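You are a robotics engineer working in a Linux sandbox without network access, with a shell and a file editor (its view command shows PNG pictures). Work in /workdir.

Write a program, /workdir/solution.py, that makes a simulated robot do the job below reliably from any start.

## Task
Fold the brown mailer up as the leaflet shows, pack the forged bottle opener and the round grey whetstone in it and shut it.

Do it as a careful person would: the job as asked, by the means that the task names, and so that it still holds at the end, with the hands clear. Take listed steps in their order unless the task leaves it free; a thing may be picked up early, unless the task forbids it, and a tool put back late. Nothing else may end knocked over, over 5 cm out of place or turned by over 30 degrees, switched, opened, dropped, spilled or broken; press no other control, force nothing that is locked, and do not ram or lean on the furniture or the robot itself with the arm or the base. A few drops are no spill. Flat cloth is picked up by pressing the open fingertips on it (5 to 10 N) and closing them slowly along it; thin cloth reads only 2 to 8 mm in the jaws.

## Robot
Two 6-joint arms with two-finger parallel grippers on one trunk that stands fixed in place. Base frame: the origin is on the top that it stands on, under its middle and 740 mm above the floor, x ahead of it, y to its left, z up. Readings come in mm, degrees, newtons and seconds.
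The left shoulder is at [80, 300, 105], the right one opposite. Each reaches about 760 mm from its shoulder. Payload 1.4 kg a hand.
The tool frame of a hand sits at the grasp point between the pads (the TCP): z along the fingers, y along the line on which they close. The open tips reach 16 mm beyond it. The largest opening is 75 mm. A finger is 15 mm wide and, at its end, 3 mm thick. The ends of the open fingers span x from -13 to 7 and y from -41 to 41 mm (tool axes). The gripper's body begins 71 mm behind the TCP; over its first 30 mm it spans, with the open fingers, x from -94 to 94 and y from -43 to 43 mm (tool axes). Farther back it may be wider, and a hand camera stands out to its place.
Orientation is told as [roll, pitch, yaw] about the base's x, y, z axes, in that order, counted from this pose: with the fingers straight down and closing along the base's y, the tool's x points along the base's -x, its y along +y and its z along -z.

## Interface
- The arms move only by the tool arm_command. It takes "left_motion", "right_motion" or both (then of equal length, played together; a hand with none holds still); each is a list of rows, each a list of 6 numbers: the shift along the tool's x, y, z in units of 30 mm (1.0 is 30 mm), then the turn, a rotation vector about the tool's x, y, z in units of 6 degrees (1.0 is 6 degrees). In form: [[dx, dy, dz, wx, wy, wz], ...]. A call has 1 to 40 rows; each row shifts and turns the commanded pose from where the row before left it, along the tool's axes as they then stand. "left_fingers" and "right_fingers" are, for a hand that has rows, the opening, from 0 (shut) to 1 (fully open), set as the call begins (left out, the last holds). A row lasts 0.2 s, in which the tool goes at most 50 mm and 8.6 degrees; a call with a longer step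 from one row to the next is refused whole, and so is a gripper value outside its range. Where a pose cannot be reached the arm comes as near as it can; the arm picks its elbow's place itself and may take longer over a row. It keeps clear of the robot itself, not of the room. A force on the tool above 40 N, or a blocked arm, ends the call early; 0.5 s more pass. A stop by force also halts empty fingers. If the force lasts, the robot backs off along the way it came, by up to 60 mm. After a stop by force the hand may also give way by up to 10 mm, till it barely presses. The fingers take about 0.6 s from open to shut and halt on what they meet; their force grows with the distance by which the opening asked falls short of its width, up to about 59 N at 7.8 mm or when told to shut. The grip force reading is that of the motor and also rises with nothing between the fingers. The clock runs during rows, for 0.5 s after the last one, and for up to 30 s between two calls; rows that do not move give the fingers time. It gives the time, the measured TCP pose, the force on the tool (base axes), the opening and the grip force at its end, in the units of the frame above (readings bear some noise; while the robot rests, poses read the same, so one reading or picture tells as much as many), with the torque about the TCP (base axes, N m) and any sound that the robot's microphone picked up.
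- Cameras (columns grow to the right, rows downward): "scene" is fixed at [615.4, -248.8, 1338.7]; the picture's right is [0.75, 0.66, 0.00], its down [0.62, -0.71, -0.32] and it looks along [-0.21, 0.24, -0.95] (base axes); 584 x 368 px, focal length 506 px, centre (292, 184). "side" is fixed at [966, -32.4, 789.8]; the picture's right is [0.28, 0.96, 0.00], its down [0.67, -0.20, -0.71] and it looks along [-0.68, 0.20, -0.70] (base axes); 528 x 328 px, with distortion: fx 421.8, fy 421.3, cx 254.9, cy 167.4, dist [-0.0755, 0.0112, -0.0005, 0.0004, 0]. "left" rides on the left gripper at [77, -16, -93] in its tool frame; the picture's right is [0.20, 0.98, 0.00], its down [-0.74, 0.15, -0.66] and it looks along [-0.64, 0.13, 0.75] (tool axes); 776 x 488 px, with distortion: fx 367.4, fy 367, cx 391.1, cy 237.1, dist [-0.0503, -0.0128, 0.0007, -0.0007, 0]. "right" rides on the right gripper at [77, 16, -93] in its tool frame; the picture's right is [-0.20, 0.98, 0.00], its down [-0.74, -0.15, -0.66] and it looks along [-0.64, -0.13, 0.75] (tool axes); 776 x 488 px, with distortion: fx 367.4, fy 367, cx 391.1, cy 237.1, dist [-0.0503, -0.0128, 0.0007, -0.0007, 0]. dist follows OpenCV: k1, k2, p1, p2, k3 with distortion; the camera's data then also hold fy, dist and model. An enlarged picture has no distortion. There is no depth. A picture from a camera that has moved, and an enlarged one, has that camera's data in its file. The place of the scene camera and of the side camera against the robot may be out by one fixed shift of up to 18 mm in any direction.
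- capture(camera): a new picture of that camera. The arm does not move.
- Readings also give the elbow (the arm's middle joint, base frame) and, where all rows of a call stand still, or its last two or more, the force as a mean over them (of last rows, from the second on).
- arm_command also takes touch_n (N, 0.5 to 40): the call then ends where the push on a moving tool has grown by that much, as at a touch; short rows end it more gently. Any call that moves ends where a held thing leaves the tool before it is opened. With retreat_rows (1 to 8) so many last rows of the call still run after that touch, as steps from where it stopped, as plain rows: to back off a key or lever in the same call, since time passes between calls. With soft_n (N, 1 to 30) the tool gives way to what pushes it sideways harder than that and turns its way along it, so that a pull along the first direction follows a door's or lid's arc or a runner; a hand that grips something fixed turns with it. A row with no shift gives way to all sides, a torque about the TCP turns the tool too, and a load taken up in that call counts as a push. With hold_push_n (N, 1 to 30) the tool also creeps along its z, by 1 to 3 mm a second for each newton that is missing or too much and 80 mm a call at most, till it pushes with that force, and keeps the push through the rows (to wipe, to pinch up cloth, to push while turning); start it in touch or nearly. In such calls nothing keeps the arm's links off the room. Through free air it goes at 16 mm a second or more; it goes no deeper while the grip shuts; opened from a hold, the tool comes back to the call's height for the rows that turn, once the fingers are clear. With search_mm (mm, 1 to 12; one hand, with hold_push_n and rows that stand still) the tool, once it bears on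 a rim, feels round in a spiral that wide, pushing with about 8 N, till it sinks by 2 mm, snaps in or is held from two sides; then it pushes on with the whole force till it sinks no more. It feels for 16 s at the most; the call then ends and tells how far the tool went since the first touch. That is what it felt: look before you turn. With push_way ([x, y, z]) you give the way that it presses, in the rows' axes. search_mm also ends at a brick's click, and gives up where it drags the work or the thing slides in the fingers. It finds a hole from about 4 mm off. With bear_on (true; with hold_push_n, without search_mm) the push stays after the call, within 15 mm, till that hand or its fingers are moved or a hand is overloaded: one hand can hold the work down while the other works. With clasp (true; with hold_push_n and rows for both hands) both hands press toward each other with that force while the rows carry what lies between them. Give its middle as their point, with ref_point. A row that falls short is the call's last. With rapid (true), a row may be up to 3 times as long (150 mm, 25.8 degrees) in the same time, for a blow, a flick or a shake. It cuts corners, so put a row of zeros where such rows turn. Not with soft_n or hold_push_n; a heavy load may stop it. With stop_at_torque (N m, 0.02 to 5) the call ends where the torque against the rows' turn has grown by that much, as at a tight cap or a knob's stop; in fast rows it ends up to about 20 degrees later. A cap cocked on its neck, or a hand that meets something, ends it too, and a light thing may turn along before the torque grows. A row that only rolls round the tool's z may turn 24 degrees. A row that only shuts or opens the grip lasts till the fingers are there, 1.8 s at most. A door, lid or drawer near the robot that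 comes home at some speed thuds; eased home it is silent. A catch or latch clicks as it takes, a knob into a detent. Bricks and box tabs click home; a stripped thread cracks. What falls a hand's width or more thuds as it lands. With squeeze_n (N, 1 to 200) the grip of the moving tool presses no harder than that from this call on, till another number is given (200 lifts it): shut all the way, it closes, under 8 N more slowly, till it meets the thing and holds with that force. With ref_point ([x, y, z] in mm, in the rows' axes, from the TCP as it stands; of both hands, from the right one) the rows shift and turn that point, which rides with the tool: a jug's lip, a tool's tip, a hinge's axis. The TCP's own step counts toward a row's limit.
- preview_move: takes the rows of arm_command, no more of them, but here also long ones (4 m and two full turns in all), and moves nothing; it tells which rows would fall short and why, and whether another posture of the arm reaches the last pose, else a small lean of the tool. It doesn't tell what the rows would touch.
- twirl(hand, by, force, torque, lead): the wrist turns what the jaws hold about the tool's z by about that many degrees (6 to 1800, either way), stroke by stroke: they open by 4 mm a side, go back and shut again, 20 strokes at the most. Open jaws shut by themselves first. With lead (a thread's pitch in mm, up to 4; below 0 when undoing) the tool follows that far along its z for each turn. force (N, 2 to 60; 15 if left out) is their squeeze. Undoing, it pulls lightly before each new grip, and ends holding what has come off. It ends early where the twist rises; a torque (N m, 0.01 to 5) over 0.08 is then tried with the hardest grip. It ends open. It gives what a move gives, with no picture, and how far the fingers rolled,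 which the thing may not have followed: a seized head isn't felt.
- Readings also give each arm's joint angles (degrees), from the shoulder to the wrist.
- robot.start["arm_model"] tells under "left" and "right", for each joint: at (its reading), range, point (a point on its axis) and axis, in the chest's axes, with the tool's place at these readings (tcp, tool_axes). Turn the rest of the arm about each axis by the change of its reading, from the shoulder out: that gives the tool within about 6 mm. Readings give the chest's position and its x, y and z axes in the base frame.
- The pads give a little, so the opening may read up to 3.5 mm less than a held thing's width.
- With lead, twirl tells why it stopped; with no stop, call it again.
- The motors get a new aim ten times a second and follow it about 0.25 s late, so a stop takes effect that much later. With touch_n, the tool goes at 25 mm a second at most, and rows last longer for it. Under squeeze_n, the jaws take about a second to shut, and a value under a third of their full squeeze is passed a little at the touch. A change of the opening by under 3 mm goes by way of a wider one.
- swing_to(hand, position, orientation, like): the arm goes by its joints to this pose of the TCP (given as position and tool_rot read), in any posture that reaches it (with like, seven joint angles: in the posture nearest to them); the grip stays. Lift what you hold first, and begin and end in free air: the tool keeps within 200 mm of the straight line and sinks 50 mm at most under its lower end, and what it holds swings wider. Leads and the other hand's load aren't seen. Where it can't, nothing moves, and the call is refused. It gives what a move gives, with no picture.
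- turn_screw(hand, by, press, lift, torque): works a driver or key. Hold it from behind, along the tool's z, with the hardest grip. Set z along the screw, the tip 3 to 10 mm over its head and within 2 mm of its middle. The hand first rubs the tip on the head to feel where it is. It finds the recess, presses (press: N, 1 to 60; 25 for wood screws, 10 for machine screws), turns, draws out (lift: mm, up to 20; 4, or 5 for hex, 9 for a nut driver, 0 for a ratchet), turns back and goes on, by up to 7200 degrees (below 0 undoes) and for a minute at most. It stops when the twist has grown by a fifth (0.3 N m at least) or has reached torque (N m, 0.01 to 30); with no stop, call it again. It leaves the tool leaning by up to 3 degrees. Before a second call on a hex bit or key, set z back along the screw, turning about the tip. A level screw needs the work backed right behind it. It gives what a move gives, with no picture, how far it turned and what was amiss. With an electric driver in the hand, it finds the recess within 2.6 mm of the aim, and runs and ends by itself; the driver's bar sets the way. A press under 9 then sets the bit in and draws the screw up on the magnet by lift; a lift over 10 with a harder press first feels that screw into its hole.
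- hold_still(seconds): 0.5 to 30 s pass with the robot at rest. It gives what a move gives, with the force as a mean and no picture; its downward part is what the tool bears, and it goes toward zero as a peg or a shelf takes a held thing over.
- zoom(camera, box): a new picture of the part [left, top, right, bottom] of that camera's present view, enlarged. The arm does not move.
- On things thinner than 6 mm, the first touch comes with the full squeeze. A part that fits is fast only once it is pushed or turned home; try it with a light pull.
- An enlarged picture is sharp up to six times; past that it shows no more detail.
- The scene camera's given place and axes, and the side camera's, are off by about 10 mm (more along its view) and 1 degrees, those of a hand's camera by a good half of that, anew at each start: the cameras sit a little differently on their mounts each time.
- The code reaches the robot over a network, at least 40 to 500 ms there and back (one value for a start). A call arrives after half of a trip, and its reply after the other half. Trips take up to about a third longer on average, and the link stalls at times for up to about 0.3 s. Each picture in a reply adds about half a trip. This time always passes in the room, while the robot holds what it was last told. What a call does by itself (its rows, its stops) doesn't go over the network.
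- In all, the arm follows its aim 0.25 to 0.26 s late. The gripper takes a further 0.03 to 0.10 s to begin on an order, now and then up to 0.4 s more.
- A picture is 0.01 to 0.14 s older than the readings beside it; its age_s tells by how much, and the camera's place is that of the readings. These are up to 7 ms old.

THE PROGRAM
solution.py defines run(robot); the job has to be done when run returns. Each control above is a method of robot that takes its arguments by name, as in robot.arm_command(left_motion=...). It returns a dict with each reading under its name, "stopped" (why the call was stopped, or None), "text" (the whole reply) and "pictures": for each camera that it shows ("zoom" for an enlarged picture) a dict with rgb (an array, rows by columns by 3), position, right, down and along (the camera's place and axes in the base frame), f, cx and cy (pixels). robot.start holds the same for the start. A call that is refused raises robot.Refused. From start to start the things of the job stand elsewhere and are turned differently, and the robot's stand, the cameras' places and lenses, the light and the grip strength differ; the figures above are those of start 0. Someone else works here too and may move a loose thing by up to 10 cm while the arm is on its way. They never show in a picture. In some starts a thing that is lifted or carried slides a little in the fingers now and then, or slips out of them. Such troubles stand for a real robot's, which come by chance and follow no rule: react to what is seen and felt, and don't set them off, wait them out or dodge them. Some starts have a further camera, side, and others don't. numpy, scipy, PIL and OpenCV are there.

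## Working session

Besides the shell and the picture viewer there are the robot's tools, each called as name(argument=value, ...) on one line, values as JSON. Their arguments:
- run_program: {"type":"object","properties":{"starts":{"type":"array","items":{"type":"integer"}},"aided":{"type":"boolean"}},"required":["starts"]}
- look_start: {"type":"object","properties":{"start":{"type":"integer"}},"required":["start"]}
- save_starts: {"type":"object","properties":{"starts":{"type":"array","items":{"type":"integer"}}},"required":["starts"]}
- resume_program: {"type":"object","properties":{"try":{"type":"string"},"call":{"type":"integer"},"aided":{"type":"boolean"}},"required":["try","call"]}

Start 0 reads:
time: 0.0
left_position: [396.7, 295.7, 121.6]
left_tool_rot: [-0.4, 0.4, 0.0]
left_contact_force: [0.7, -0.2, 0.2]
left_torque: [-0.01, 0.02, -0.01]
left_width: 75.0
left_grip_force: 0.0
left_joint angles: [0.5, 24.8, 0.0, 75.1, 80.5, 89.6, 0.6]
left_elbow: [192.7, 298.5, 345.8]
right_position: [395.7, -295.5, 125.0]
right_tool_rot: [0.6, 1.1, 0.2]
right_contact_force: [-0.8, 0.2, 0.4]
right_torque: [0.01, -0.03, -0.01]
right_width: 74.9
right_grip_force: 0.0
right_joint angles: [0.4, 25.4, 0.0, 73.6, 82.1, 89.4, 0.3]
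right_elbow: [194.2, -299.8, 342.5]
chest position: [0.1, -0.1, 105.0]
chest axes: [[1.0, 0.0, 0.0], [0.0, 1.0, 0.0], [0.0, 0.0, 1.0]]
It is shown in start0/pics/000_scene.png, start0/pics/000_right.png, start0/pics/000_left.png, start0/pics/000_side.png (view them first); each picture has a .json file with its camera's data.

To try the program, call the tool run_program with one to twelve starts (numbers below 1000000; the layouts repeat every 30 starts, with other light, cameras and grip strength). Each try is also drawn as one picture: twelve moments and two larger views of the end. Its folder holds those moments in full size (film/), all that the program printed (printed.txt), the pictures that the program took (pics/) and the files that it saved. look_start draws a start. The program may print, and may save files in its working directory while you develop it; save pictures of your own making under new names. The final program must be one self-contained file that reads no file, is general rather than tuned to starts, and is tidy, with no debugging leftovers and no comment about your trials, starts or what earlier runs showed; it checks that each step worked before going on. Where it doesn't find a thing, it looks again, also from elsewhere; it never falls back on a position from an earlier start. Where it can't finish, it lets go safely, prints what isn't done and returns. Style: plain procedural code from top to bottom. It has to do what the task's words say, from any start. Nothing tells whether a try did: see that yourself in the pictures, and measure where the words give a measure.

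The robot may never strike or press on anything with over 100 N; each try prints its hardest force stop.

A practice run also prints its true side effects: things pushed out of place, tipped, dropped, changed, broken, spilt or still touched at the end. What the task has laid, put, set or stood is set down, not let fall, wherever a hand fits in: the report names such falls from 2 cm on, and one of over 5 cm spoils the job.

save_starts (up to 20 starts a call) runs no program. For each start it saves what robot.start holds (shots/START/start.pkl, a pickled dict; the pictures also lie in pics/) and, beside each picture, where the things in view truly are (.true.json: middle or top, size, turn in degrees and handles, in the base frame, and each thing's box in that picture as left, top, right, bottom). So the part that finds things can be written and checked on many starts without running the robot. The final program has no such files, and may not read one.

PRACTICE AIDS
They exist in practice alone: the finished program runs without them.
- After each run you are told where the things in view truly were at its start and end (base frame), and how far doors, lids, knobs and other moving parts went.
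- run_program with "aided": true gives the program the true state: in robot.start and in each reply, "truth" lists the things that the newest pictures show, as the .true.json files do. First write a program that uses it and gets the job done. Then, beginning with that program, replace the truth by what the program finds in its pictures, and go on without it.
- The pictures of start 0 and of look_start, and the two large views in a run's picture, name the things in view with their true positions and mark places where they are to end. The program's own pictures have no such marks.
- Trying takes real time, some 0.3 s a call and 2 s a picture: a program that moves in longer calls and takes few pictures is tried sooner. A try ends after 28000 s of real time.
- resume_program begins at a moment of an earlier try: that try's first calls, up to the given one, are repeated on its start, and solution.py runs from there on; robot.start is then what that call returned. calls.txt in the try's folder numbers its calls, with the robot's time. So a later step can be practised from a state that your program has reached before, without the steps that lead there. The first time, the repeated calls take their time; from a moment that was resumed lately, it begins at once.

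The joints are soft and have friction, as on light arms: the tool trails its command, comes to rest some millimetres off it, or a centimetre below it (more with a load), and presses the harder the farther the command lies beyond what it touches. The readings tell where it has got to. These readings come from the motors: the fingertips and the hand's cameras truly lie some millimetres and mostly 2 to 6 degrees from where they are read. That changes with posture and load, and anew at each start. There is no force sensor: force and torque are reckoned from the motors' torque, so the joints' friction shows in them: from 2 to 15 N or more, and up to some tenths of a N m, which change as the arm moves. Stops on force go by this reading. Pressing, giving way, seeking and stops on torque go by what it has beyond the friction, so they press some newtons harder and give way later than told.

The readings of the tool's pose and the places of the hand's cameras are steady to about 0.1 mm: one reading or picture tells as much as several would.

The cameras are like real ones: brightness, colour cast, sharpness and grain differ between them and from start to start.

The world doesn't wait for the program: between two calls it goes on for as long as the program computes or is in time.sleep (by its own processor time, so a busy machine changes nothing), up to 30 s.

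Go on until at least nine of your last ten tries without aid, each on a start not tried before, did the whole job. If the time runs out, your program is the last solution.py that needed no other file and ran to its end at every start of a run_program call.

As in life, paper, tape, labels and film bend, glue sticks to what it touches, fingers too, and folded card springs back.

```bash
cd /workdir; ls -laR . | head -100; nproc; free -g; python3 --version
```

```text
.:
total 16
drwxr-xr-x  4 agent agent 4096 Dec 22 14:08 .
drwxr-xr-x 22 root  root  4096 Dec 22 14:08 ..
drwxr-xr-x  2 agent agent 4096 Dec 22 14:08 pics
drwxr-xr-x  3 agent agent 4096 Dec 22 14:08 start0

./pics:
total 8
drwxr-xr-x 2 agent agent 4096 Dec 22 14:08 .
drwxr-xr-x 4 agent agent 4096 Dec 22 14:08 ..

./start0:
total 12
drwxr-xr-x 3 agent agent 4096 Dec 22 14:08 .
drwxr-xr-x 4 agent agent 4096 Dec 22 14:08 ..
drwxr-xr-x 2 agent agent 4096 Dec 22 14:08 pics

./start0/pics:
total 1624
drwxr-xr-x 2 agent agent   4096 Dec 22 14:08 .
drwxr-xr-x 3 agent agent   4096 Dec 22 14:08 ..
-rw-r--r-- 1 agent agent    276 Jan  1  1970 000_left.json
-rw-r--r-- 1 agent agent 488891 Jan  1  1970 000_left.png
-rw-r--r-- 1 agent agent    275 Jan  1  1970 000_right.json
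-rw-r--r-- 1 agent agent 509384 Jan  1  1970 000_right.png
-rw-r--r-- 1 agent agent    195 Jan  1  1970 000_scene.json
-rw-r--r-- 1 agent agent 350480 Jan  1  1970 000_scene.png
-rw-r--r-- 1 agent agent    273 Jan  1  1970 000_side.json
-rw-r--r-- 1 agent agent 282026 Jan  1  1970 000_side.png
2
               total        used        free      shared  buff/cache   available
Mem:               3           0           3           0           0           3
Swap:              0           0           0
Python 3.13.15
```

View /workdir/start0/pics/000_scene.png

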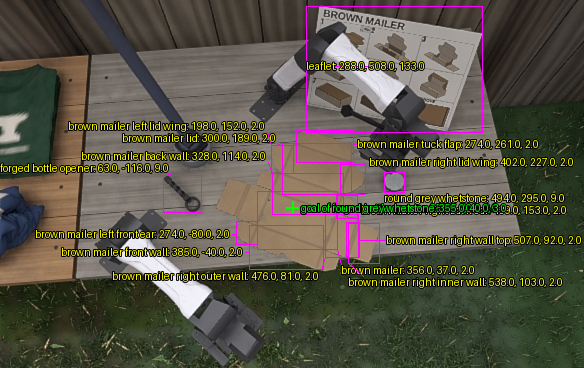

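View /workdir/start0/pics/000_right.png

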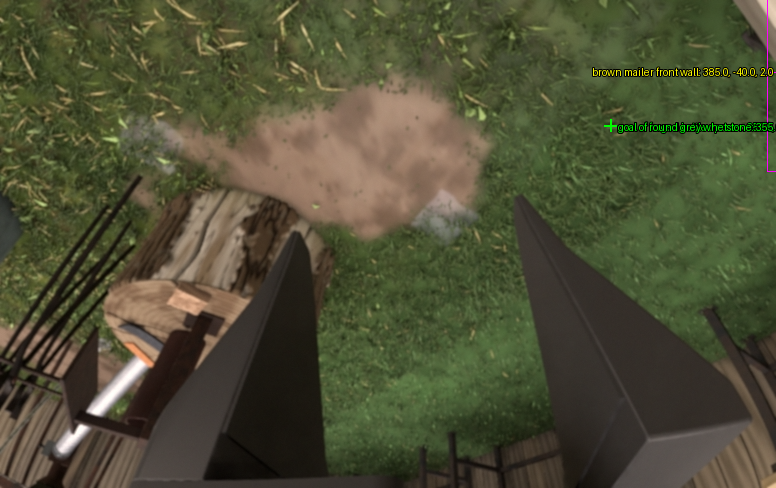

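View /workdir/start0/pics/000_left.png

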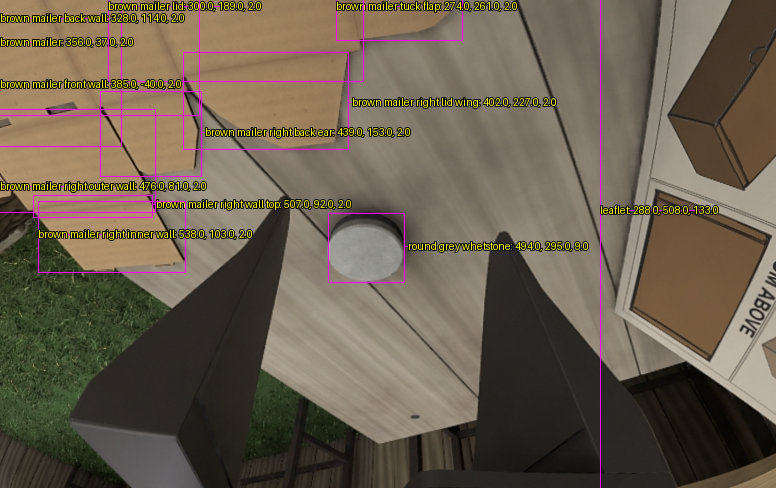

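View /workdir/start0/pics/000_side.png

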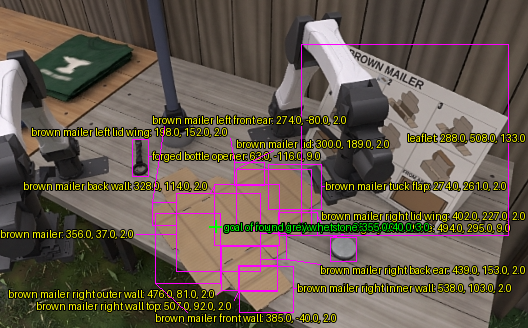

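save_starts(starts=[0,1,2,3,4,5,6,7,8,9,10,11,12,13,14,15,16,17,18,19])

```text
shots/0: start.pkl, pics/000_scene.true.json, pics/000_right.true.json, pics/000_left.true.json, pics/000_side.true.json
start 1: the simulator could not run this start; take another
shots/2: start.pkl, pics/000_scene.true.json, pics/000_right.true.json, pics/000_left.true.json, pics/000_side.true.json
shots/3: start.pkl, pics/000_scene.true.json, pics/000_right.true.json, pics/000_left.true.json, pics/000_side.true.json
shots/4: start.pkl, pics/000_scene.true.json, pics/000_right.true.json, pics/000_left.true.json, pics/000_side.true.json
start 5: the simulator could not run this start; take another
shots/6: start.pkl, pics/000_scene.true.json, pics/000_right.true.json, pics/000_left.true.json, pics/000_side.true.json
shots/7: start.pkl, pics/000_scene.true.json, pics/000_right.true.json, pics/000_left.true.json, pics/000_side.true.json
shots/8: start.pkl, pics/000_scene.true.json, pics/000_right.true.json, pics/000_left.true.json, pics/000_side.true.json
shots/9: start.pkl, pics/000_scene.true.json, pics/000_right.true.json, pics/000_left.true.json, pics/000_side.true.json
shots/10: start.pkl, pics/000_scene.true.json, pics/000_right.true.json, pics/000_left.true.json, pics/000_side.true.json
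start 11: the simulator could not run this start; take another
shots/12: start.pkl, pics/000_scene.true.json, pics/000_right.true.json, pics/000_left.true.json, pics/000_side.true.json
shots/13: start.pkl, pics/000_scene.true.json, pics/000_right.true.json, pics/000_left.true.json, pics/000_side.true.json
shots/14: start.pkl, pics/000_scene.true.json, pics/000_right.true.json, pics/000_left.true.json, pics/000_side.true.json
shots/15: start.pkl, pics/000_scene.true.json, pics/000_right.true.json, pics/000_left.true.json, pics/000_side.true.json
shots/16: start.pkl, pics/000_scene.true.json, pics/000_right.true.json, pics/000_left.true.json, pics/000_side.true.json
shots/17: start.pkl, pics/000_scene.true.json, pics/000_right.true.json, pics/000_left.true.json, pics/000_side.true.json
shots/18: start.pkl, pics/000_scene.true.json, pics/000_right.true.json, pics/000_left.true.json, pics/000_side.true.json
shots/19: start.pkl, pics/000_scene.true.json, pics/000_right.true.json, pics/000_left.true.json, pics/000_side.true.json
```

```bash
cd /workdir; cat start0/pics/*.json; pip list 2>/dev/null
```

```text
{"position": [319.8, 280.2, 215.0], "right": [-0.2055, 0.9786, -0.0047], "down": [0.7427, 0.1591, 0.6504], "along": [0.6373, 0.1302, -0.7596], "f": 367.4, "cx": 391.1, "cy": 237.1, "fy": 367.0, "dist": [-0.0503, -0.0128, 0.0007, -0.0007, 0], "model": "radial", "age_s": 0.017}{"position": [320.3, -281.2, 220.6], "right": [0.1982, 0.9801, 0.0078], "down": [0.7518, -0.1571, 0.6403], "along": [0.6289, -0.121, -0.768], "f": 367.4, "cx": 391.1, "cy": 237.1, "fy": 367.0, "dist": [-0.0503, -0.0128, 0.0007, -0.0007, 0], "model": "radial", "age_s": 0.015}{"position": [615.4, -248.8, 1338.7], "right": [0.7526, 0.6584, 0.0], "down": [0.6228, -0.712, -0.3244], "along": [-0.2136, 0.2441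, -0.9459], "f": 505.5, "cx": 292.0, "cy": 184.0, "age_s": 0.084}{"position": [966.0, -32.4, 789.8], "right": [0.2785, 0.9604, 0.0], "down": [0.6749, -0.1957, -0.7115], "along": [-0.6833, 0.1982, -0.7027], "f": 421.8, "cx": 254.9, "cy": 167.4, "fy": 421.3, "dist": [-0.0755, 0.0112, -0.0005, 0.0004, 0], "model": "radial", "age_s": 0.071}
```

save_starts(starts=[20,21,22,23,24,25,26,27,28,29,31,35,41,30])

```text
shots/20: start.pkl, pics/000_scene.true.json, pics/000_right.true.json, pics/000_left.true.json, pics/000_side.true.json
shots/21: start.pkl, pics/000_scene.true.json, pics/000_right.true.json, pics/000_left.true.json, pics/000_side.true.json
shots/22: start.pkl, pics/000_scene.true.json, pics/000_right.true.json, pics/000_left.true.json, pics/000_side.true.json
shots/23: start.pkl, pics/000_scene.true.json, pics/000_right.true.json, pics/000_left.true.json, pics/000_side.true.json
shots/24: start.pkl, pics/000_scene.true.json, pics/000_right.true.json, pics/000_left.true.json, pics/000_side.true.json
shots/25: start.pkl, pics/000_scene.true.json, pics/000_right.true.json, pics/000_left.true.json, pics/000_side.true.json
shots/26: start.pkl, pics/000_scene.true.json, pics/000_right.true.json, pics/000_left.true.json, pics/000_side.true.json
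shots/27: start.pkl, pics/000_scene.true.json, pics/000_right.true.json, pics/000_left.true.json, pics/000_side.true.json
shots/28: start.pkl, pics/000_scene.true.json, pics/000_right.true.json, pics/000_left.true.json, pics/000_side.true.json
start 29: the simulator could not run this start; take another
shots/31: start.pkl, pics/000_scene.true.json, pics/000_right.true.json, pics/000_left.true.json, pics/000_side.true.json
shots/35: start.pkl, pics/000_scene.true.json, pics/000_right.true.json, pics/000_left.true.json, pics/000_side.true.json
shots/41: start.pkl, pics/000_scene.true.json, pics/000_right.true.json, pics/000_left.true.json, pics/000_side.true.json
shots/30: start.pkl, pics/000_scene.true.json, pics/000_right.true.json, pics/000_left.true.json, pics/000_side.true.json
```

```bash
cd /workdir; ls -R shots/0; cat shots/0/pics/000_scene.true.json; python3 -c "
import pickle
s=pickle.load(open('shots/0/start.pkl','rb'))
for k,v in s.items():
    if k=='pictures':
        for c,p in v.items(): print(c,{a:(b if a!='rgb' else b.shape) for a,b in p.items()})
    else: print(k,':',v)
"; python3 -c "
import numpy, scipy, cv2, PIL; print(numpy.__version__, scipy.__version__, cv2.__version__, PIL.__version__)
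try:
    import matplotlib; print('mpl')
except Exception as e: print(e)
try:
    import mujoco; print('mj')
except Exception as e: print(e)
"
```

```text
shots/0:
pics
start.pkl

shots/0/pics:
000_left.json
000_left.png
000_left.true.json
000_right.json
000_right.png
000_right.true.json
000_scene.json
000_scene.png
000_scene.true.json
000_side.json
000_side.png
000_side.true.json
{"time_s": 0.0, "things": [{"name": "brown mailer", "centre": [356.0, 37.0, 2.0], "size": [196.0, 105.0, 3.0], "yaw": 20.0, "tilt": 0, "foot_top_z": [0.0, 3.0], "box": [257, 191, 337, 249]}, {"name": "forged bottle opener", "centre": [63.0, -116.0, 9.0], "size": [133.0, 42.0, 17.0], "yaw": -3.0, "tilt": 0, "foot_top_z": [0.0, 17.0], "box": [163, 175, 201, 212]}, {"name": "brown mailer inside", "top": [355.0, 40.0, 3.0], "size": [152.0, 78.0], "yaw": 20.0}, {"name": "round grey whetstone", "centre": [494.0, 295.0, 9.0], "size": [55.0, 55.0, 17.0], "yaw": 43.0, "tilt": 0, "foot_top_z": [0.0, 17.0], "box": [384, 172, 404, 192]}, {"name": "brown mailer right lid wing", "centre": [402.0, 227.0, 2.0], "handles": [[417.0, 244.0, 2.0]], "moves": "turns", "axis": [0.35, -0.94, 0.0], "pivot": [382.0, 218.0, 2.0], "now": 0.0, "shut_open": [90.0, 0.0], "box": [340, 164, 365, 194]}, {"name": "brown mailer tuck flap", "centre": [274.0, 261.0, 2.0], "handles": [[267.0, 278.0, 2.0]], "moves": "turns", "axis": [0.94, 0.35, 0.0], "pivot": [283.0, 237.0, 2.0], "now": -0.0, "shut_open": [90.0, 0.0], "box": [296, 130, 353, 162]}, {"name": "brown mailer lid", "centre": [300.0, 189.0, 2.0], "moves": "turns", "axis": [0.94, 0.35, 0.0], "pivot": [318.0, 141.0, 2.0], "now": -0.0, "shut_open": [90.0, 0.0], "box": [282, 143, 351, 194]}, {"name": "brown mailer right back ear", "centre": [439.0, 153.0, 2.0], "handles": [[457.0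, 156.0, 2.0]], "moves": "turns", "axis": [0.35, -0.94, 0.0], "pivot": [417.0, 147.0, 2.0], "now": 0.0, "shut_open": [90.0, 0.0], "box": [336, 195, 357, 218]}, {"name": "brown mailer back wall", "centre": [328.0, 114.0, 2.0], "moves": "turns", "axis": [0.94, 0.35, 0.0], "pivot": [338.0, 86.0, 2.0], "now": -0.0, "shut_open": [90.0, 0.0], "box": [272, 173, 343, 214]}, {"name": "leaflet", "centre": [288.0, 508.0, 133.0], "size": [420.0, 193.0, 265.0], "yaw": 28.0, "tilt": 0, "foot_top_z": [0.0, 265.0], "box": [306, 6, 482, 132]}, {"name": "brown mailer right outer wall", "centre": [476.0, 81.0, 2.0], "moves": "turns", "axis": [0.35, -0.94, 0.0], "pivot": [449.0, 71.0, 2.0], "now": -0.0, "shut_open": [90.0, 0.0], "box": [325, 214, 358, 257]}, {"name": "brown mailer right wall top", "centre": [507.0, 92.0, 2.0], "moves": "turns", "axis": [0.35, -0.94, 0.0], "pivot": [504.0, 91.0, 2.0], "now": 0.0, "shut_open": [90.0, 0.0], "box": [346, 222, 359, 257]}, {"name": "brown mailer right inner wall", "centre": [538.0, 103.0, 2.0], "handles": [[558.0, 111.0, 2.0]], "moves": "turns", "axis": [0.35, -0.94, 0.0], "pivot": [510.0, 93.0, 2.0], "now": 0.0, "shut_open": [90.0, 0.0], "box": [348, 223, 379, 263]}, {"name": "brown mailer left lid wing", "centre": [198.0, 152.0, 2.0], "handles": [[175.0, 154.0, 2.0]], "moves": "turns", "axis": [-0.35, 0.94, 0.0], "pivot": [219.0, 157.0, 2.0], "now": 0.0, "shut_open": [90.0, 0.0], "box": [271, 145, 293, 173]}, {"name": "brown mailer left front ear", "centre": [274.0, -80.0, 2.0], "handles": [[256.0, -82.0, 2.0]], "moves": "turns", "axis": [-0.35, 0.94, 0.0], "pivot": [296.0, -74.0, 2.0], "now": -0.0, "shut_open": [90.0, 0.0], "box": [236, 221, 257, 244]}, {"name": "brown mailer front wall", "centre": [385.0, -40.0, 2.0], "moves": "turns", "axis":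 [-0.94, -0.35, 0.0], "pivot": [375.0, -13.0, 2.0], "now": -0.0, "shut_open": [90.0, 0.0], "box": [249, 225, 323, 269]}]}stopped : None
text : time: 0.0
left_position: [396.7, 295.7, 121.6]
left_tool_rot: [-0.4, 0.4, 0.0]
left_contact_force: [0.7, -0.2, 0.2]
left_torque: [-0.01, 0.02, -0.01]
left_width: 75.0
left_grip_force: 0.0
left_joint angles: [0.5, 24.8, 0.0, 75.1, 80.5, 89.6, 0.6]
left_elbow: [192.7, 298.5, 345.8]
right_position: [395.7, -295.5, 125.0]
right_tool_rot: [0.6, 1.1, 0.2]
right_contact_force: [-0.8, 0.2, 0.4]
right_torque: [0.01, -0.03, -0.01]
right_width: 74.9
right_grip_force: 0.0
right_joint angles: [0.4, 25.4, 0.0, 73.6, 82.1, 89.4, 0.3]
right_elbow: [194.2, -299.8, 342.5]
chest position: [0.1, -0.1, 105.0]
chest axes: [[1.0, 0.0, 0.0], [0.0, 1.0, 0.0], [0.0, 0.0, 1.0]]
time : 0.0
left_position : [396.7, 295.7, 121.6]
left_tool_rot : [-0.4, 0.4, 0.0]
left_contact_force : [0.7, -0.2, 0.2]
left_torque : [-0.01, 0.02, -0.01]
left_width : 75.0
left_grip_force : 0.0
left_joint angles : [0.5, 24.8, 0.0, 75.1, 80.5, 89.6, 0.6]
left_elbow : [192.7, 298.5, 345.8]
right_position : [395.7, -295.5, 125.0]
right_tool_rot : [0.6, 1.1, 0.2]
right_contact_force : [-0.8, 0.2, 0.4]
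right_torque : [0.01, -0.03, -0.01]
right_width : 74.9
right_grip_force : 0.0
right_joint angles : [0.4, 25.4, 0.0, 73.6, 82.1, 89.4, 0.3]
right_elbow : [194.2, -299.8, 342.5]
chest position : [0.1, -0.1, 105.0]
chest axes : [[1.0, 0.0, 0.0], [0.0, 1.0, 0.0], [0.0, 0.0, 1.0]]
scene {'position': array([ 615.4, -248.8, 1338.7]), 'right': array([0.7526, 0.6584, 0.    ]), 'down': array([ 0.6228, -0.712 , -0.3244]), 'along': array([-0.2136,  0.2441, -0.9459]), 'f': 505.5, 'cx': 292.0, 'cy': 184.0, 'age_s': 0.084, 'rgb': (368, 584, 3)}
right {'position': array([ 320.3, -281.2,  220.6]), 'right': array([0.1982, 0.9801, 0.0078]), 'down': array([ 0.7518, -0.1571,  0.6403]), 'along': array([ 0.6289, -0.121 , -0.768 ]), 'f': 367.4, 'cx': 391.1, 'cy': 237.1, 'fy': 367.0, 'dist': array([-0.0503, -0.0128,  0.0007, -0.0007,  0.    ]), 'model': 'radial', 'age_s': 0.015, 'rgb': (488, 776, 3)}
left {'position': array([319.8, 280.2, 215. ]), 'right': array([-0.2055,  0.9786, -0.0047]), 'down': array([0.7427, 0.1591, 0.6504]), 'along': array([ 0.6373,  0.1302, -0.7596]), 'f': 367.4, 'cx': 391.1, 'cy': 237.1, 'fy': 367.0, 'dist': array([-0.0503, -0.0128,  0.0007, -0.0007,  0.    ]), 'model': 'radial', 'age_s': 0.017, 'rgb': (488, 776, 3)}
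side {'position': array([966. , -32.4, 789.8]), 'right': array([0.2785, 0.9604, 0.    ]), 'down': array([ 0.6749, -0.1957, -0.7115]), 'along': array([-0.6833,  0.1982, -0.7027]), 'f': 421.8, 'cx': 254.9, 'cy': 167.4, 'fy': 421.3, 'dist': array([-0.0755,  0.0112, -0.0005,  0.0004,  0.    ]), 'model': 'radial', 'age_s': 0.071, 'rgb': (328, 528, 3)}
arm_model : {'left': {'at': [0.51, 24.83, 0.0, 75.07, 80.54, 89.59, 0.55], 'range': [[-148.0, 173.0], [-88.0, 118.0], [0.0, 0.0], [2.0, 175.0], [-88.0, 88.0], [2.0, 178.0], [-118.0, 118.0]], 'point': [[60.0, 300.0, -40.9], [80.0, 299.8, 0.0], [80.0, 299.8, 0.0], [190.9, 298.8, 239.6], [442.5, 296.6, 256.6], [481.4, 296.2, 182.3], [441.7, 296.3, 147.3]], 'axis': [[0.0, 0.0, -1.0], [0.0089, 1.0, 0.0], [0.0, 0.0, 0.0], [0.0089, 1.0, 0.0], [0.0089, 1.0, 0.0], [0.9999, -0.0089, -0.0078], [0.0078, 0.0071, 0.9999]], 'slides': [False, False, False, False, False, False, False], 'tcp': [396.6, 295.4, 16.7], 'tool_axes': [[-1.0, -0.0007, 0.0078], [-0.0007, 1.0, -0.0071], [-0.0078, -0.0071, -0.9999]]}, 'right': {'at': [0.44, 25.35, 0.0, 73.65, 82.13, 89.36, 0.27], 'range': [[-148.0, 173.0], [-88.0, 118.0], [0.0, 0.0], [2.0, 175.0], [-88.0, 88.0], [2.0, 178.0], [-118.0, 118.0]], 'point': [[60.0, -300.0, -40.9], [80.0, -299.8, 0.0], [80.0, -299.8, 0.0], [193.0, -298.9, 238.6], [444.4, -297.0, 259.5], [482.4, -296.7, 184.8], [442.2, -296.7, 150.3]], 'axis': [[0.0, 0.0, 1.0], [-0.0077, 1.0, 0.0], [0.0, 0.0, 0.0], [-0.0077, 1.0, 0.0], [-0.0077, 1.0, 0.0], [-0.9998, -0.0077, 0.0197], [-0.0198, 0.0111, -0.9997]], 'slides': [False, False, False, False, False, False, False], 'tcp': [395.7, -295.3, 20.2], 'tool_axes': [[-0.9998, -0.003, 0.0198], [-0.0028, 0.9999, 0.0112], [-0.0198, 0.0111, -0.9997]]}}
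2.3.5 1.16.1 4.12.0 12.3.0
No module named 'matplotlib'
mj
```

```bash
cd /workdir; mkdir -p tmp; cat > tmp/mont.py <<'E'
import pickle,glob,cv2,numpy as np,json,os
ids=sorted(int(x) for x in os.listdir('shots'))
ims=[]
for i in ids:
    s=pickle.load(open(f'shots/{i}/start.pkl','rb'))
    p=s['pictures']
    im=p['scene']['rgb'][:,:,::-1].copy()
    print(i,list(p),im.shape,np.round(p['scene']['position']),p['scene']['f'],s['left_position'],s['right_position'],s['chest position'])
    im=cv2.resize(im,(584,368))
    cv2.putText(im,str(i),(5,25),0,1,(0,255,255),2)
    ims.append(im)
while len(ims)%9: ims.append(ims[0]*0)
for k in range(len(ims)//9):
    a=ims[9*k:9*k+9]
    cv2.imwrite(f'tmp/m{k}.png',np.vstack([np.hstack(a[3*r:3*r+3]) for r in range(3)]))
E
python3 tmp/mont.py
cat > tmp/tr.py <<'E'
import json,glob,os
ids=sorted(int(x) for x in os.listdir('shots'))
for i in ids:
    T={}
    for f in glob.glob(f'shots/{i}/pics/*.true.json'):
        for t in json.load(open(f))['things']: T[t['name']]=t
    print(i)
    for n,t in T.items():
        if 'moves' not in t: print('   ',n,t.get('centre',t.get('top')),t['size'],t['yaw'])
E
python3 tmp/tr.py
```

```text
0 ['scene', 'right', 'left', 'side'] (368, 584, 3) [ 615. -249. 1339.] 505.5 [396.7, 295.7, 121.6] [395.7, -295.5, 125.0] [0.1, -0.1, 105.0]
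2 ['scene', 'right', 'left', 'side'] (368, 584, 3) [ 509.   19. 1069.] 479.2 [397.4, 295.5, 118.3] [397.2, -296.3, 124.6] [0.0, 0.0, 105.0]
3 ['scene', 'right', 'left', 'side'] (368, 584, 3) [ 558. -157. 1020.] 340.3 [398.0, 295.6, 120.3] [395.9, -295.2, 123.9] [0.1, 0.0, 104.9]
4 ['scene', 'right', 'left', 'side'] (368, 584, 3) [ 410.   66. 1008.] 505.5 [396.5, 295.5, 121.0] [397.3, -295.7, 123.9] [-0.0, 0.0, 105.0]
6 ['scene', 'right', 'left', 'side'] (368, 584, 3) [ 411.   31. 1109.] 435.8 [161.4, 541.0, 127.3] [297.7, -243.3, 128.6] [0.2, 0.0, 104.8]
7 ['scene', 'right', 'left', 'side'] (368, 584, 3) [ 363. -282. 1396.] 429.4 [219.1, 614.9, 125.0] [397.8, -296.3, 124.6] [0.1, -0.0, 105.0]
8 ['scene', 'right', 'left', 'side'] (368, 584, 3) [ 546.   35. 1102.] 387.6 [149.4, 637.9, 136.0] [397.3, -296.3, 124.7] [-0.0, -0.1, 105.0]
9 ['scene', 'right', 'left', 'side'] (368, 584, 3) [ 237.  406. 1074.] 477.6 [121.9, 552.3, 128.6] [397.8, -296.6, 124.5] [0.0, -0.1, 105.0]
10 ['scene', 'right', 'left', 'side'] (368, 584, 3) [ 303.  347. 1153.] 505.5 [142.8, 637.8, 124.3] [397.0, -295.4, 124.7] [-0.1, -0.0, 105.1]
12 ['scene', 'right', 'left', 'side'] (368, 584, 3) [ 442.  114. 1101.] 316.5 [169.1, 632.2, 121.0] [397.1, -295.8, 124.0] [-0.1, 0.0, 104.8]
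13 ['scene', 'right', 'left', 'side'] (368, 584, 3) [ 318.  192. 1095.] 401.0 [396.4, 295.0, 127.8] [397.0, -295.9, 124.4] [0.1, 0.0, 105.0]
14 ['scene', 'right', 'left', 'side'] (368, 584, 3) [ 248.   92. 1138.] 311.1 [396.5, 295.5, 121.5] [395.0, -295.4, 125.2] [0.1, 0.2, 104.9]
15 ['scene', 'right', 'left', 'side'] (368, 584, 3) [ 666.    2. 1421.] 505.5 [117.9, 640.7, 121.9] [394.6, -296.3, 126.1] [-0.0, 0.0, 105.0]
16 ['scene', 'right', 'left', 'side'] (368, 584, 3) [ 422.  181. 1017.] 466.1 [395.9, 295.3, 121.1] [395.4, -295.9, 124.5] [-0.2, -0.0, 105.0]
17 ['scene', 'right', 'left', 'side'] (368, 584, 3) [ 345.  -16. 1102.] 331.6 [170.3, 537.0, 121.7] [397.4, -296.0, 124.8] [-0.0, -0.1, 105.0]
18 ['scene', 'right', 'left', 'side'] (368, 584, 3) [ 402.  -89. 1041.] 445.9 [396.9, 295.7, 120.8] [160.6, -540.8, 124.4] [0.1, 0.0, 105.3]
19 ['scene', 'right', 'left', 'side'] (368, 584, 3) [ 606. -177. 1042.] 439.3 [395.9, 295.4, 121.8] [392.9, -295.7, 125.8] [-0.1, 0.0, 104.9]
20 ['scene', 'right', 'left', 'side'] (368, 584, 3) [ 673. -137. 1428.] 505.5 [396.9, 295.2, 122.5] [397.2, -295.7, 125.4] [-0.1, 0.1, 105.1]
21 ['scene', 'right', 'left', 'side'] (368, 584, 3) [ 331.  149. 1047.] 362.0 [397.0, 295.1, 121.4] [397.3, -296.0, 124.2] [0.1, 0.1, 104.9]
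22 ['scene', 'right', 'left', 'side'] (368, 584, 3) [ 573.  105. 1025.] 505.5 [396.8, 295.2, 129.4] [392.2, -295.8, 126.1] [-0.0, 0.0, 104.9]
23 ['scene', 'right', 'left', 'side'] (368, 584, 3) [ 625.   79. 1106.] 351.3 [147.2, 637.6, 133.0] [396.4, -295.4, 124.7] [-0.0, -0.0, 105.1]
24 ['scene', 'right', 'left', 'side'] (368, 584, 3) [ 774.  271. 1044.] 432.9 [397.8, 295.5, 110.2] [395.2, -295.4, 125.3] [0.0, 0.1, 105.1]
25 ['scene', 'right', 'left', 'side'] (368, 584, 3) [ 682. -432. 1063.] 380.8 [298.3, 243.3, 125.9] [162.0, -542.2, 127.3] [0.0, 0.1, 104.9]
26 ['scene', 'right', 'left', 'side'] (368, 584, 3) [ 521.   36. 1017.] 499.2 [397.2, 295.2, 127.4] [269.7, -466.0, 123.6] [0.1, -0.1, 105.0]
27 ['scene', 'right', 'left', 'side'] (368, 584, 3) [ 458.  146. 1031.] 389.7 [397.0, 295.6, 121.2] [396.5, -296.1, 124.3] [0.0, -0.2, 104.8]
28 ['scene', 'right', 'left', 'side'] (368, 584, 3) [530.  90. 968.] 393.2 [396.9, 295.2, 127.9] [397.0, -295.2, 124.3] [-0.0, 0.1, 105.1]
30 ['scene', 'right', 'left', 'side'] (368, 584, 3) [ 333. -286.  991.] 505.5 [396.7, 295.6, 121.7] [395.6, -295.5, 125.5] [-0.0, -0.0, 105.0]
31 ['scene', 'right', 'left', 'side'] (368, 584, 3) [ 504.  -41. 1080.] 451.2 [122.2, 640.6, 119.5] [397.3, -296.3, 124.5] [-0.1, 0.0, 104.9]
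35 ['scene', 'right', 'left', 'side'] (368, 584, 3) [ 448.  -95. 1125.] 320.7 [164.7, 633.6, 122.9] [396.8, -295.7, 124.8] [0.0, 0.0, 105.1]
41 ['scene', 'right', 'left', 'side'] (368, 584, 3) [ 565.  275. 1080.] 406.3 [139.9, 640.0, 127.3] [396.2, -295.9, 124.6] [-0.0, 0.1, 104.8]
0
    brown mailer [356.0, 37.0, 2.0] [196.0, 105.0, 3.0] 20.0
    forged bottle opener [63.0, -116.0, 9.0] [133.0, 42.0, 17.0] -3.0
    brown mailer inside [355.0, 40.0, 3.0] [152.0, 78.0] 20.0
    round grey whetstone [494.0, 295.0, 9.0] [55.0, 55.0, 17.0] 43.0
    leaflet [288.0, 508.0, 133.0] [420.0, 193.0, 265.0] 28.0
2
    brown mailer [375.0, 115.0, 2.0] [196.0, 105.0, 3.0] 79.0
    forged bottle opener [114.0, -110.0, 9.0] [133.0, 42.0, 17.0] 117.0
    brown mailer inside [371.0, 116.0, 3.0] [152.0, 78.0] 79.0
    round grey whetstone [602.0, 342.0, 9.0] [55.0, 55.0, 17.0] -89.0
    leaflet [359.0, 562.0, 133.0] [420.0, 193.0, 265.0] 32.0
3
    brown mailer [362.0, 213.0, 2.0] [196.0, 105.0, 3.0] 75.0
    forged bottle opener [224.0, -74.0, 9.0] [133.0, 42.0, 17.0] -151.0
    brown mailer inside [358.0, 214.0, 3.0] [152.0, 78.0] 75.0
    round grey whetstone [612.0, 291.0, 9.0] [55.0, 55.0, 17.0] -126.0
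4
    brown mailer [171.0, -89.0, 2.0] [196.0, 105.0, 3.0] 83.0
    forged bottle opener [152.0, -447.0, 9.0] [133.0, 42.0, 17.0] 9.0
    brown mailer inside [167.0, -88.0, 3.0] [152.0, 78.0] 83.0
    round grey whetstone [24.0, 115.0, 9.0] [55.0, 55.0, 17.0] 121.0
6
    brown mailer [234.0, 378.0, 2.0] [196.0, 105.0, 3.0] -75.0
    forged bottle opener [413.0, 656.0, 9.0] [133.0, 42.0, 17.0] 22.0
    brown mailer inside [238.0, 379.0, 3.0] [152.0, 78.0] -75.0
    round grey whetstone [62.0, 95.0, 9.0] [55.0, 55.0, 17.0] -84.0
    leaflet [348.0, -7.0, 133.0] [420.0, 193.0, 265.0] -146.0
7
    brown mailer [328.0, 0.0, 2.0] [196.0, 105.0, 3.0] 33.0
    forged bottle opener [111.0, -176.0, 9.0] [133.0, 42.0, 17.0] -59.0
    brown mailer inside [326.0, 3.0, 3.0] [152.0, 78.0] 33.0
    round grey whetstone [532.0, 331.0, 9.0] [55.0, 55.0, 17.0] -74.0
    leaflet [281.0, 509.0, 133.0] [420.0, 193.0, 265.0] 28.0
8
    brown mailer [461.0, 159.0, 2.0] [196.0, 105.0, 3.0] 38.0
    forged bottle opener [163.0, -116.0, 9.0] [133.0, 42.0, 17.0] -122.0
    brown mailer inside [459.0, 162.0, 3.0] [152.0, 78.0] 38.0
    round grey whetstone [681.0, 385.0, 9.0] [55.0, 55.0, 17.0] 21.0
    leaflet [281.0, 515.0, 133.0] [420.0, 193.0, 265.0] 28.0
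9
    brown mailer [398.0, 142.0, 2.0] [196.0, 105.0, 3.0] 10.0
    forged bottle opener [176.0, -64.0, 9.0] [133.0, 42.0, 17.0] 61.0
    brown mailer inside [398.0, 145.0, 3.0] [152.0, 78.0] 10.0
    round grey whetstone [644.0, 386.0, 9.0] [55.0, 55.0, 17.0] -168.0
    leaflet [269.0, 511.0, 133.0] [420.0, 193.0, 265.0] 42.0
10
    brown mailer [395.0, 111.0, 2.0] [196.0, 105.0, 3.0] 63.0
    forged bottle opener [168.0, 24.0, 9.0] [133.0, 42.0, 17.0] -69.0
    brown mailer inside [391.0, 112.0, 3.0] [152.0, 78.0] 63.0
    round grey whetstone [652.0, 352.0, 9.0] [55.0, 55.0, 17.0] 17.0
    leaflet [389.0, 589.0, 133.0] [420.0, 193.0, 265.0] 30.0
12
    brown mailer [401.0, 96.0, 2.0] [196.0, 105.0, 3.0] 72.0
    forged bottle opener [184.0, -88.0, 9.0] [133.0, 42.0, 17.0] 12.0
    brown mailer inside [398.0, 97.0, 3.0] [152.0, 78.0] 72.0
    round grey whetstone [621.0, 354.0, 9.0] [55.0, 55.0, 17.0] -30.0
    leaflet [362.0, 529.0, 133.0] [420.0, 193.0, 265.0] 26.0
13
    brown mailer [399.0, 119.0, 2.0] [196.0, 105.0, 3.0] 68.0
    forged bottle opener [159.0, -190.0, 9.0] [133.0, 42.0, 17.0] -161.0
    brown mailer inside [396.0, 121.0, 3.0] [152.0, 78.0] 68.0
    round grey whetstone [631.0, 230.0, 9.0] [55.0, 55.0, 17.0] 73.0
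    leaflet [307.0, 572.0, 133.0] [420.0, 193.0, 265.0] 29.0
14
    brown mailer [406.0, 73.0, 2.0] [196.0, 105.0, 3.0] 26.0
    forged bottle opener [61.0, -53.0, 9.0] [133.0, 42.0, 17.0] 45.0
    brown mailer inside [404.0, 76.0, 3.0] [152.0, 78.0] 26.0
    round grey whetstone [652.0, 276.0, 9.0] [55.0, 55.0, 17.0] -3.0
    leaflet [396.0, 588.0, 133.0] [420.0, 193.0, 265.0] 59.0
15
    brown mailer [394.0, 160.0, 2.0] [196.0, 105.0, 3.0] 73.0
    forged bottle opener [173.0, -46.0, 9.0] [133.0, 42.0, 17.0] 122.0
    brown mailer inside [390.0, 161.0, 3.0] [152.0, 78.0] 73.0
    round grey whetstone [584.0, 440.0, 9.0] [55.0, 55.0, 17.0] -143.0
    leaflet [268.0, 588.0, 133.0] [420.0, 193.0, 265.0] 43.0
16
    brown mailer [193.0, 226.0, 2.0] [196.0, 105.0, 3.0] 93.0
    forged bottle opener [180.0, -188.0, 9.0] [133.0, 42.0, 17.0] -104.0
    brown mailer inside [189.0, 226.0, 3.0] [152.0, 78.0] 93.0
    round grey whetstone [81.0, 469.0, 9.0] [55.0, 55.0, 17.0] 105.0
17
    brown mailer [186.0, 3.0, 2.0] [196.0, 105.0, 3.0] 74.0
    forged bottle opener [228.0, -311.0, 9.0] [133.0, 42.0, 17.0] -116.0
    brown mailer inside [182.0, 5.0, 3.0] [152.0, 78.0] 74.0
    round grey whetstone [188.0, 446.0, 9.0] [55.0, 55.0, 17.0] -30.0
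18
    brown mailer [133.0, -148.0, 2.0] [196.0, 105.0, 3.0] 7.0
    forged bottle opener [215.0, -399.0, 9.0] [133.0, 42.0, 17.0] -2.0
    brown mailer inside [132.0, -145.0, 3.0] [152.0, 78.0] 7.0
    round grey whetstone [150.0, 164.0, 9.0] [55.0, 55.0, 17.0] -168.0
19
    brown mailer [313.0, 119.0, 2.0] [196.0, 105.0, 3.0] -96.0
    forged bottle opener [209.0, -138.0, 9.0] [133.0, 42.0, 17.0] 3.0
    brown mailer inside [317.0, 119.0, 3.0] [152.0, 78.0] -96.0
    round grey whetstone [703.0, 391.0, 9.0] [55.0, 55.0, 17.0] -40.0
20
    brown mailer [213.0, 68.0, 2.0] [196.0, 105.0, 3.0] 165.0
    forged bottle opener [20.0, -147.0, 9.0] [133.0, 42.0, 17.0] 89.0
    brown mailer inside [212.0, 64.0, 3.0] [152.0, 78.0] 165.0
    round grey whetstone [482.0, 346.0, 9.0] [55.0, 55.0, 17.0] -72.0
    leaflet [238.0, 552.0, 133.0] [420.0, 193.0, 265.0] 47.0
21
    brown mailer [210.0, -157.0, 2.0] [196.0, 105.0, 3.0] 102.0
    forged bottle opener [47.0, -572.0, 9.0] [133.0, 42.0, 17.0] -84.0
    brown mailer inside [206.0, -158.0, 3.0] [152.0, 78.0] 102.0
    round grey whetstone [169.0, 132.0, 9.0] [55.0, 55.0, 17.0] -23.0
22
    brown mailer [405.0, 160.0, 2.0] [196.0, 105.0, 3.0] 46.0
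    forged bottle opener [181.0, -115.0, 9.0] [133.0, 42.0, 17.0] -111.0
    brown mailer inside [402.0, 163.0, 3.0] [152.0, 78.0] 46.0
    round grey whetstone [496.0, 382.0, 9.0] [55.0, 55.0, 17.0] 129.0
23
    brown mailer [358.0, 116.0, 2.0] [196.0, 105.0, 3.0] 22.0
    forged bottle opener [153.0, -24.0, 9.0] [133.0, 42.0, 17.0] 120.0
    brown mailer inside [357.0, 120.0, 3.0] [152.0, 78.0] 22.0
    round grey whetstone [680.0, 334.0, 9.0] [55.0, 55.0, 17.0] 178.0
    leaflet [369.0, 616.0, 133.0] [420.0, 193.0, 265.0] 48.0
24
    brown mailer [369.0, 148.0, 2.0] [196.0, 105.0, 3.0] 116.0
    forged bottle opener [166.0, -114.0, 9.0] [133.0, 42.0, 17.0] 142.0
    brown mailer inside [365.0, 146.0, 3.0] [152.0, 78.0] 116.0
    round grey whetstone [588.0, 267.0, 9.0] [55.0, 55.0, 17.0] -44.0
25
    brown mailer [344.0, -461.0, 2.0] [196.0, 105.0, 3.0] 63.0
    forged bottle opener [-6.0, -162.0, 9.0] [133.0, 42.0, 17.0] -120.0
    brown mailer inside [340.0, -460.0, 3.0] [152.0, 78.0] 63.0
    round grey whetstone [471.0, -649.0, 9.0] [55.0, 55.0, 17.0] -4.0
26
    brown mailer [181.0, 28.0, 2.0] [196.0, 105.0, 3.0] 66.0
    forged bottle opener [218.0, -428.0, 9.0] [133.0, 42.0, 17.0] -115.0
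    brown mailer inside [177.0, 30.0, 3.0] [152.0, 78.0] 66.0
    round grey whetstone [204.0, 360.0, 9.0] [55.0, 55.0, 17.0] 132.0
27
    brown mailer [214.0, 145.0, 2.0] [196.0, 105.0, 3.0] 97.0
    forged bottle opener [207.0, -113.0, 9.0] [133.0, 42.0, 17.0] 154.0
    brown mailer inside [210.0, 145.0, 3.0] [152.0, 78.0] 97.0
    round grey whetstone [52.0, 494.0, 9.0] [55.0, 55.0, 17.0] 24.0
28
    brown mailer [217.0, -16.0, 2.0] [196.0, 105.0, 3.0] 111.0
    forged bottle opener [267.0, -305.0, 9.0] [133.0, 42.0, 17.0] 65.0
    brown mailer inside [214.0, -17.0, 3.0] [152.0, 78.0] 111.0
    round grey whetstone [241.0, 286.0, 9.0] [55.0, 55.0, 17.0] -154.0
30
    brown mailer [356.0, 37.0, 2.0] [196.0, 105.0, 3.0] 20.0
    forged bottle opener [63.0, -116.0, 9.0] [133.0, 42.0, 17.0] -3.0
    brown mailer inside [355.0, 40.0, 3.0] [152.0, 78.0] 20.0
    round grey whetstone [494.0, 295.0, 9.0] [55.0, 55.0, 17.0] 43.0
    leaflet [288.0, 508.0, 133.0] [420.0, 193.0, 265.0] 28.0
31
    brown mailer [319.0, 193.0, 2.0] [196.0, 105.0, 3.0] 92.0
    forged bottle opener [277.0, -117.0, 9.0] [133.0, 42.0, 17.0] -133.0
    brown mailer inside [315.0, 193.0, 3.0] [152.0, 78.0] 92.0
    round grey whetstone [605.0, 325.0, 9.0] [55.0, 55.0, 17.0] 26.0
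    leaflet [260.0, 577.0, 133.0] [420.0, 193.0, 265.0] 39.0
35
    brown mailer [401.0, 87.0, 2.0] [196.0, 105.0, 3.0] 63.0
    forged bottle opener [151.0, -169.0, 9.0] [133.0, 42.0, 17.0] 68.0
    brown mailer inside [397.0, 89.0, 3.0] [152.0, 78.0] 63.0
    round grey whetstone [581.0, 455.0, 9.0] [55.0, 55.0, 17.0] 81.0
    leaflet [358.0, 576.0, 133.0] [420.0, 193.0, 265.0] 35.0
41
    brown mailer [404.0, 100.0, 2.0] [196.0, 105.0, 3.0] 67.0
    forged bottle opener [126.0, -35.0, 9.0] [133.0, 42.0, 17.0] -125.0
    brown mailer inside [401.0, 102.0, 3.0] [152.0, 78.0] 67.0
    round grey whetstone [508.0, 405.0, 9.0] [55.0, 55.0, 17.0] 149.0
    leaflet [312.0, 566.0, 133.0] [420.0, 193.0, 265.0] 44.0
```

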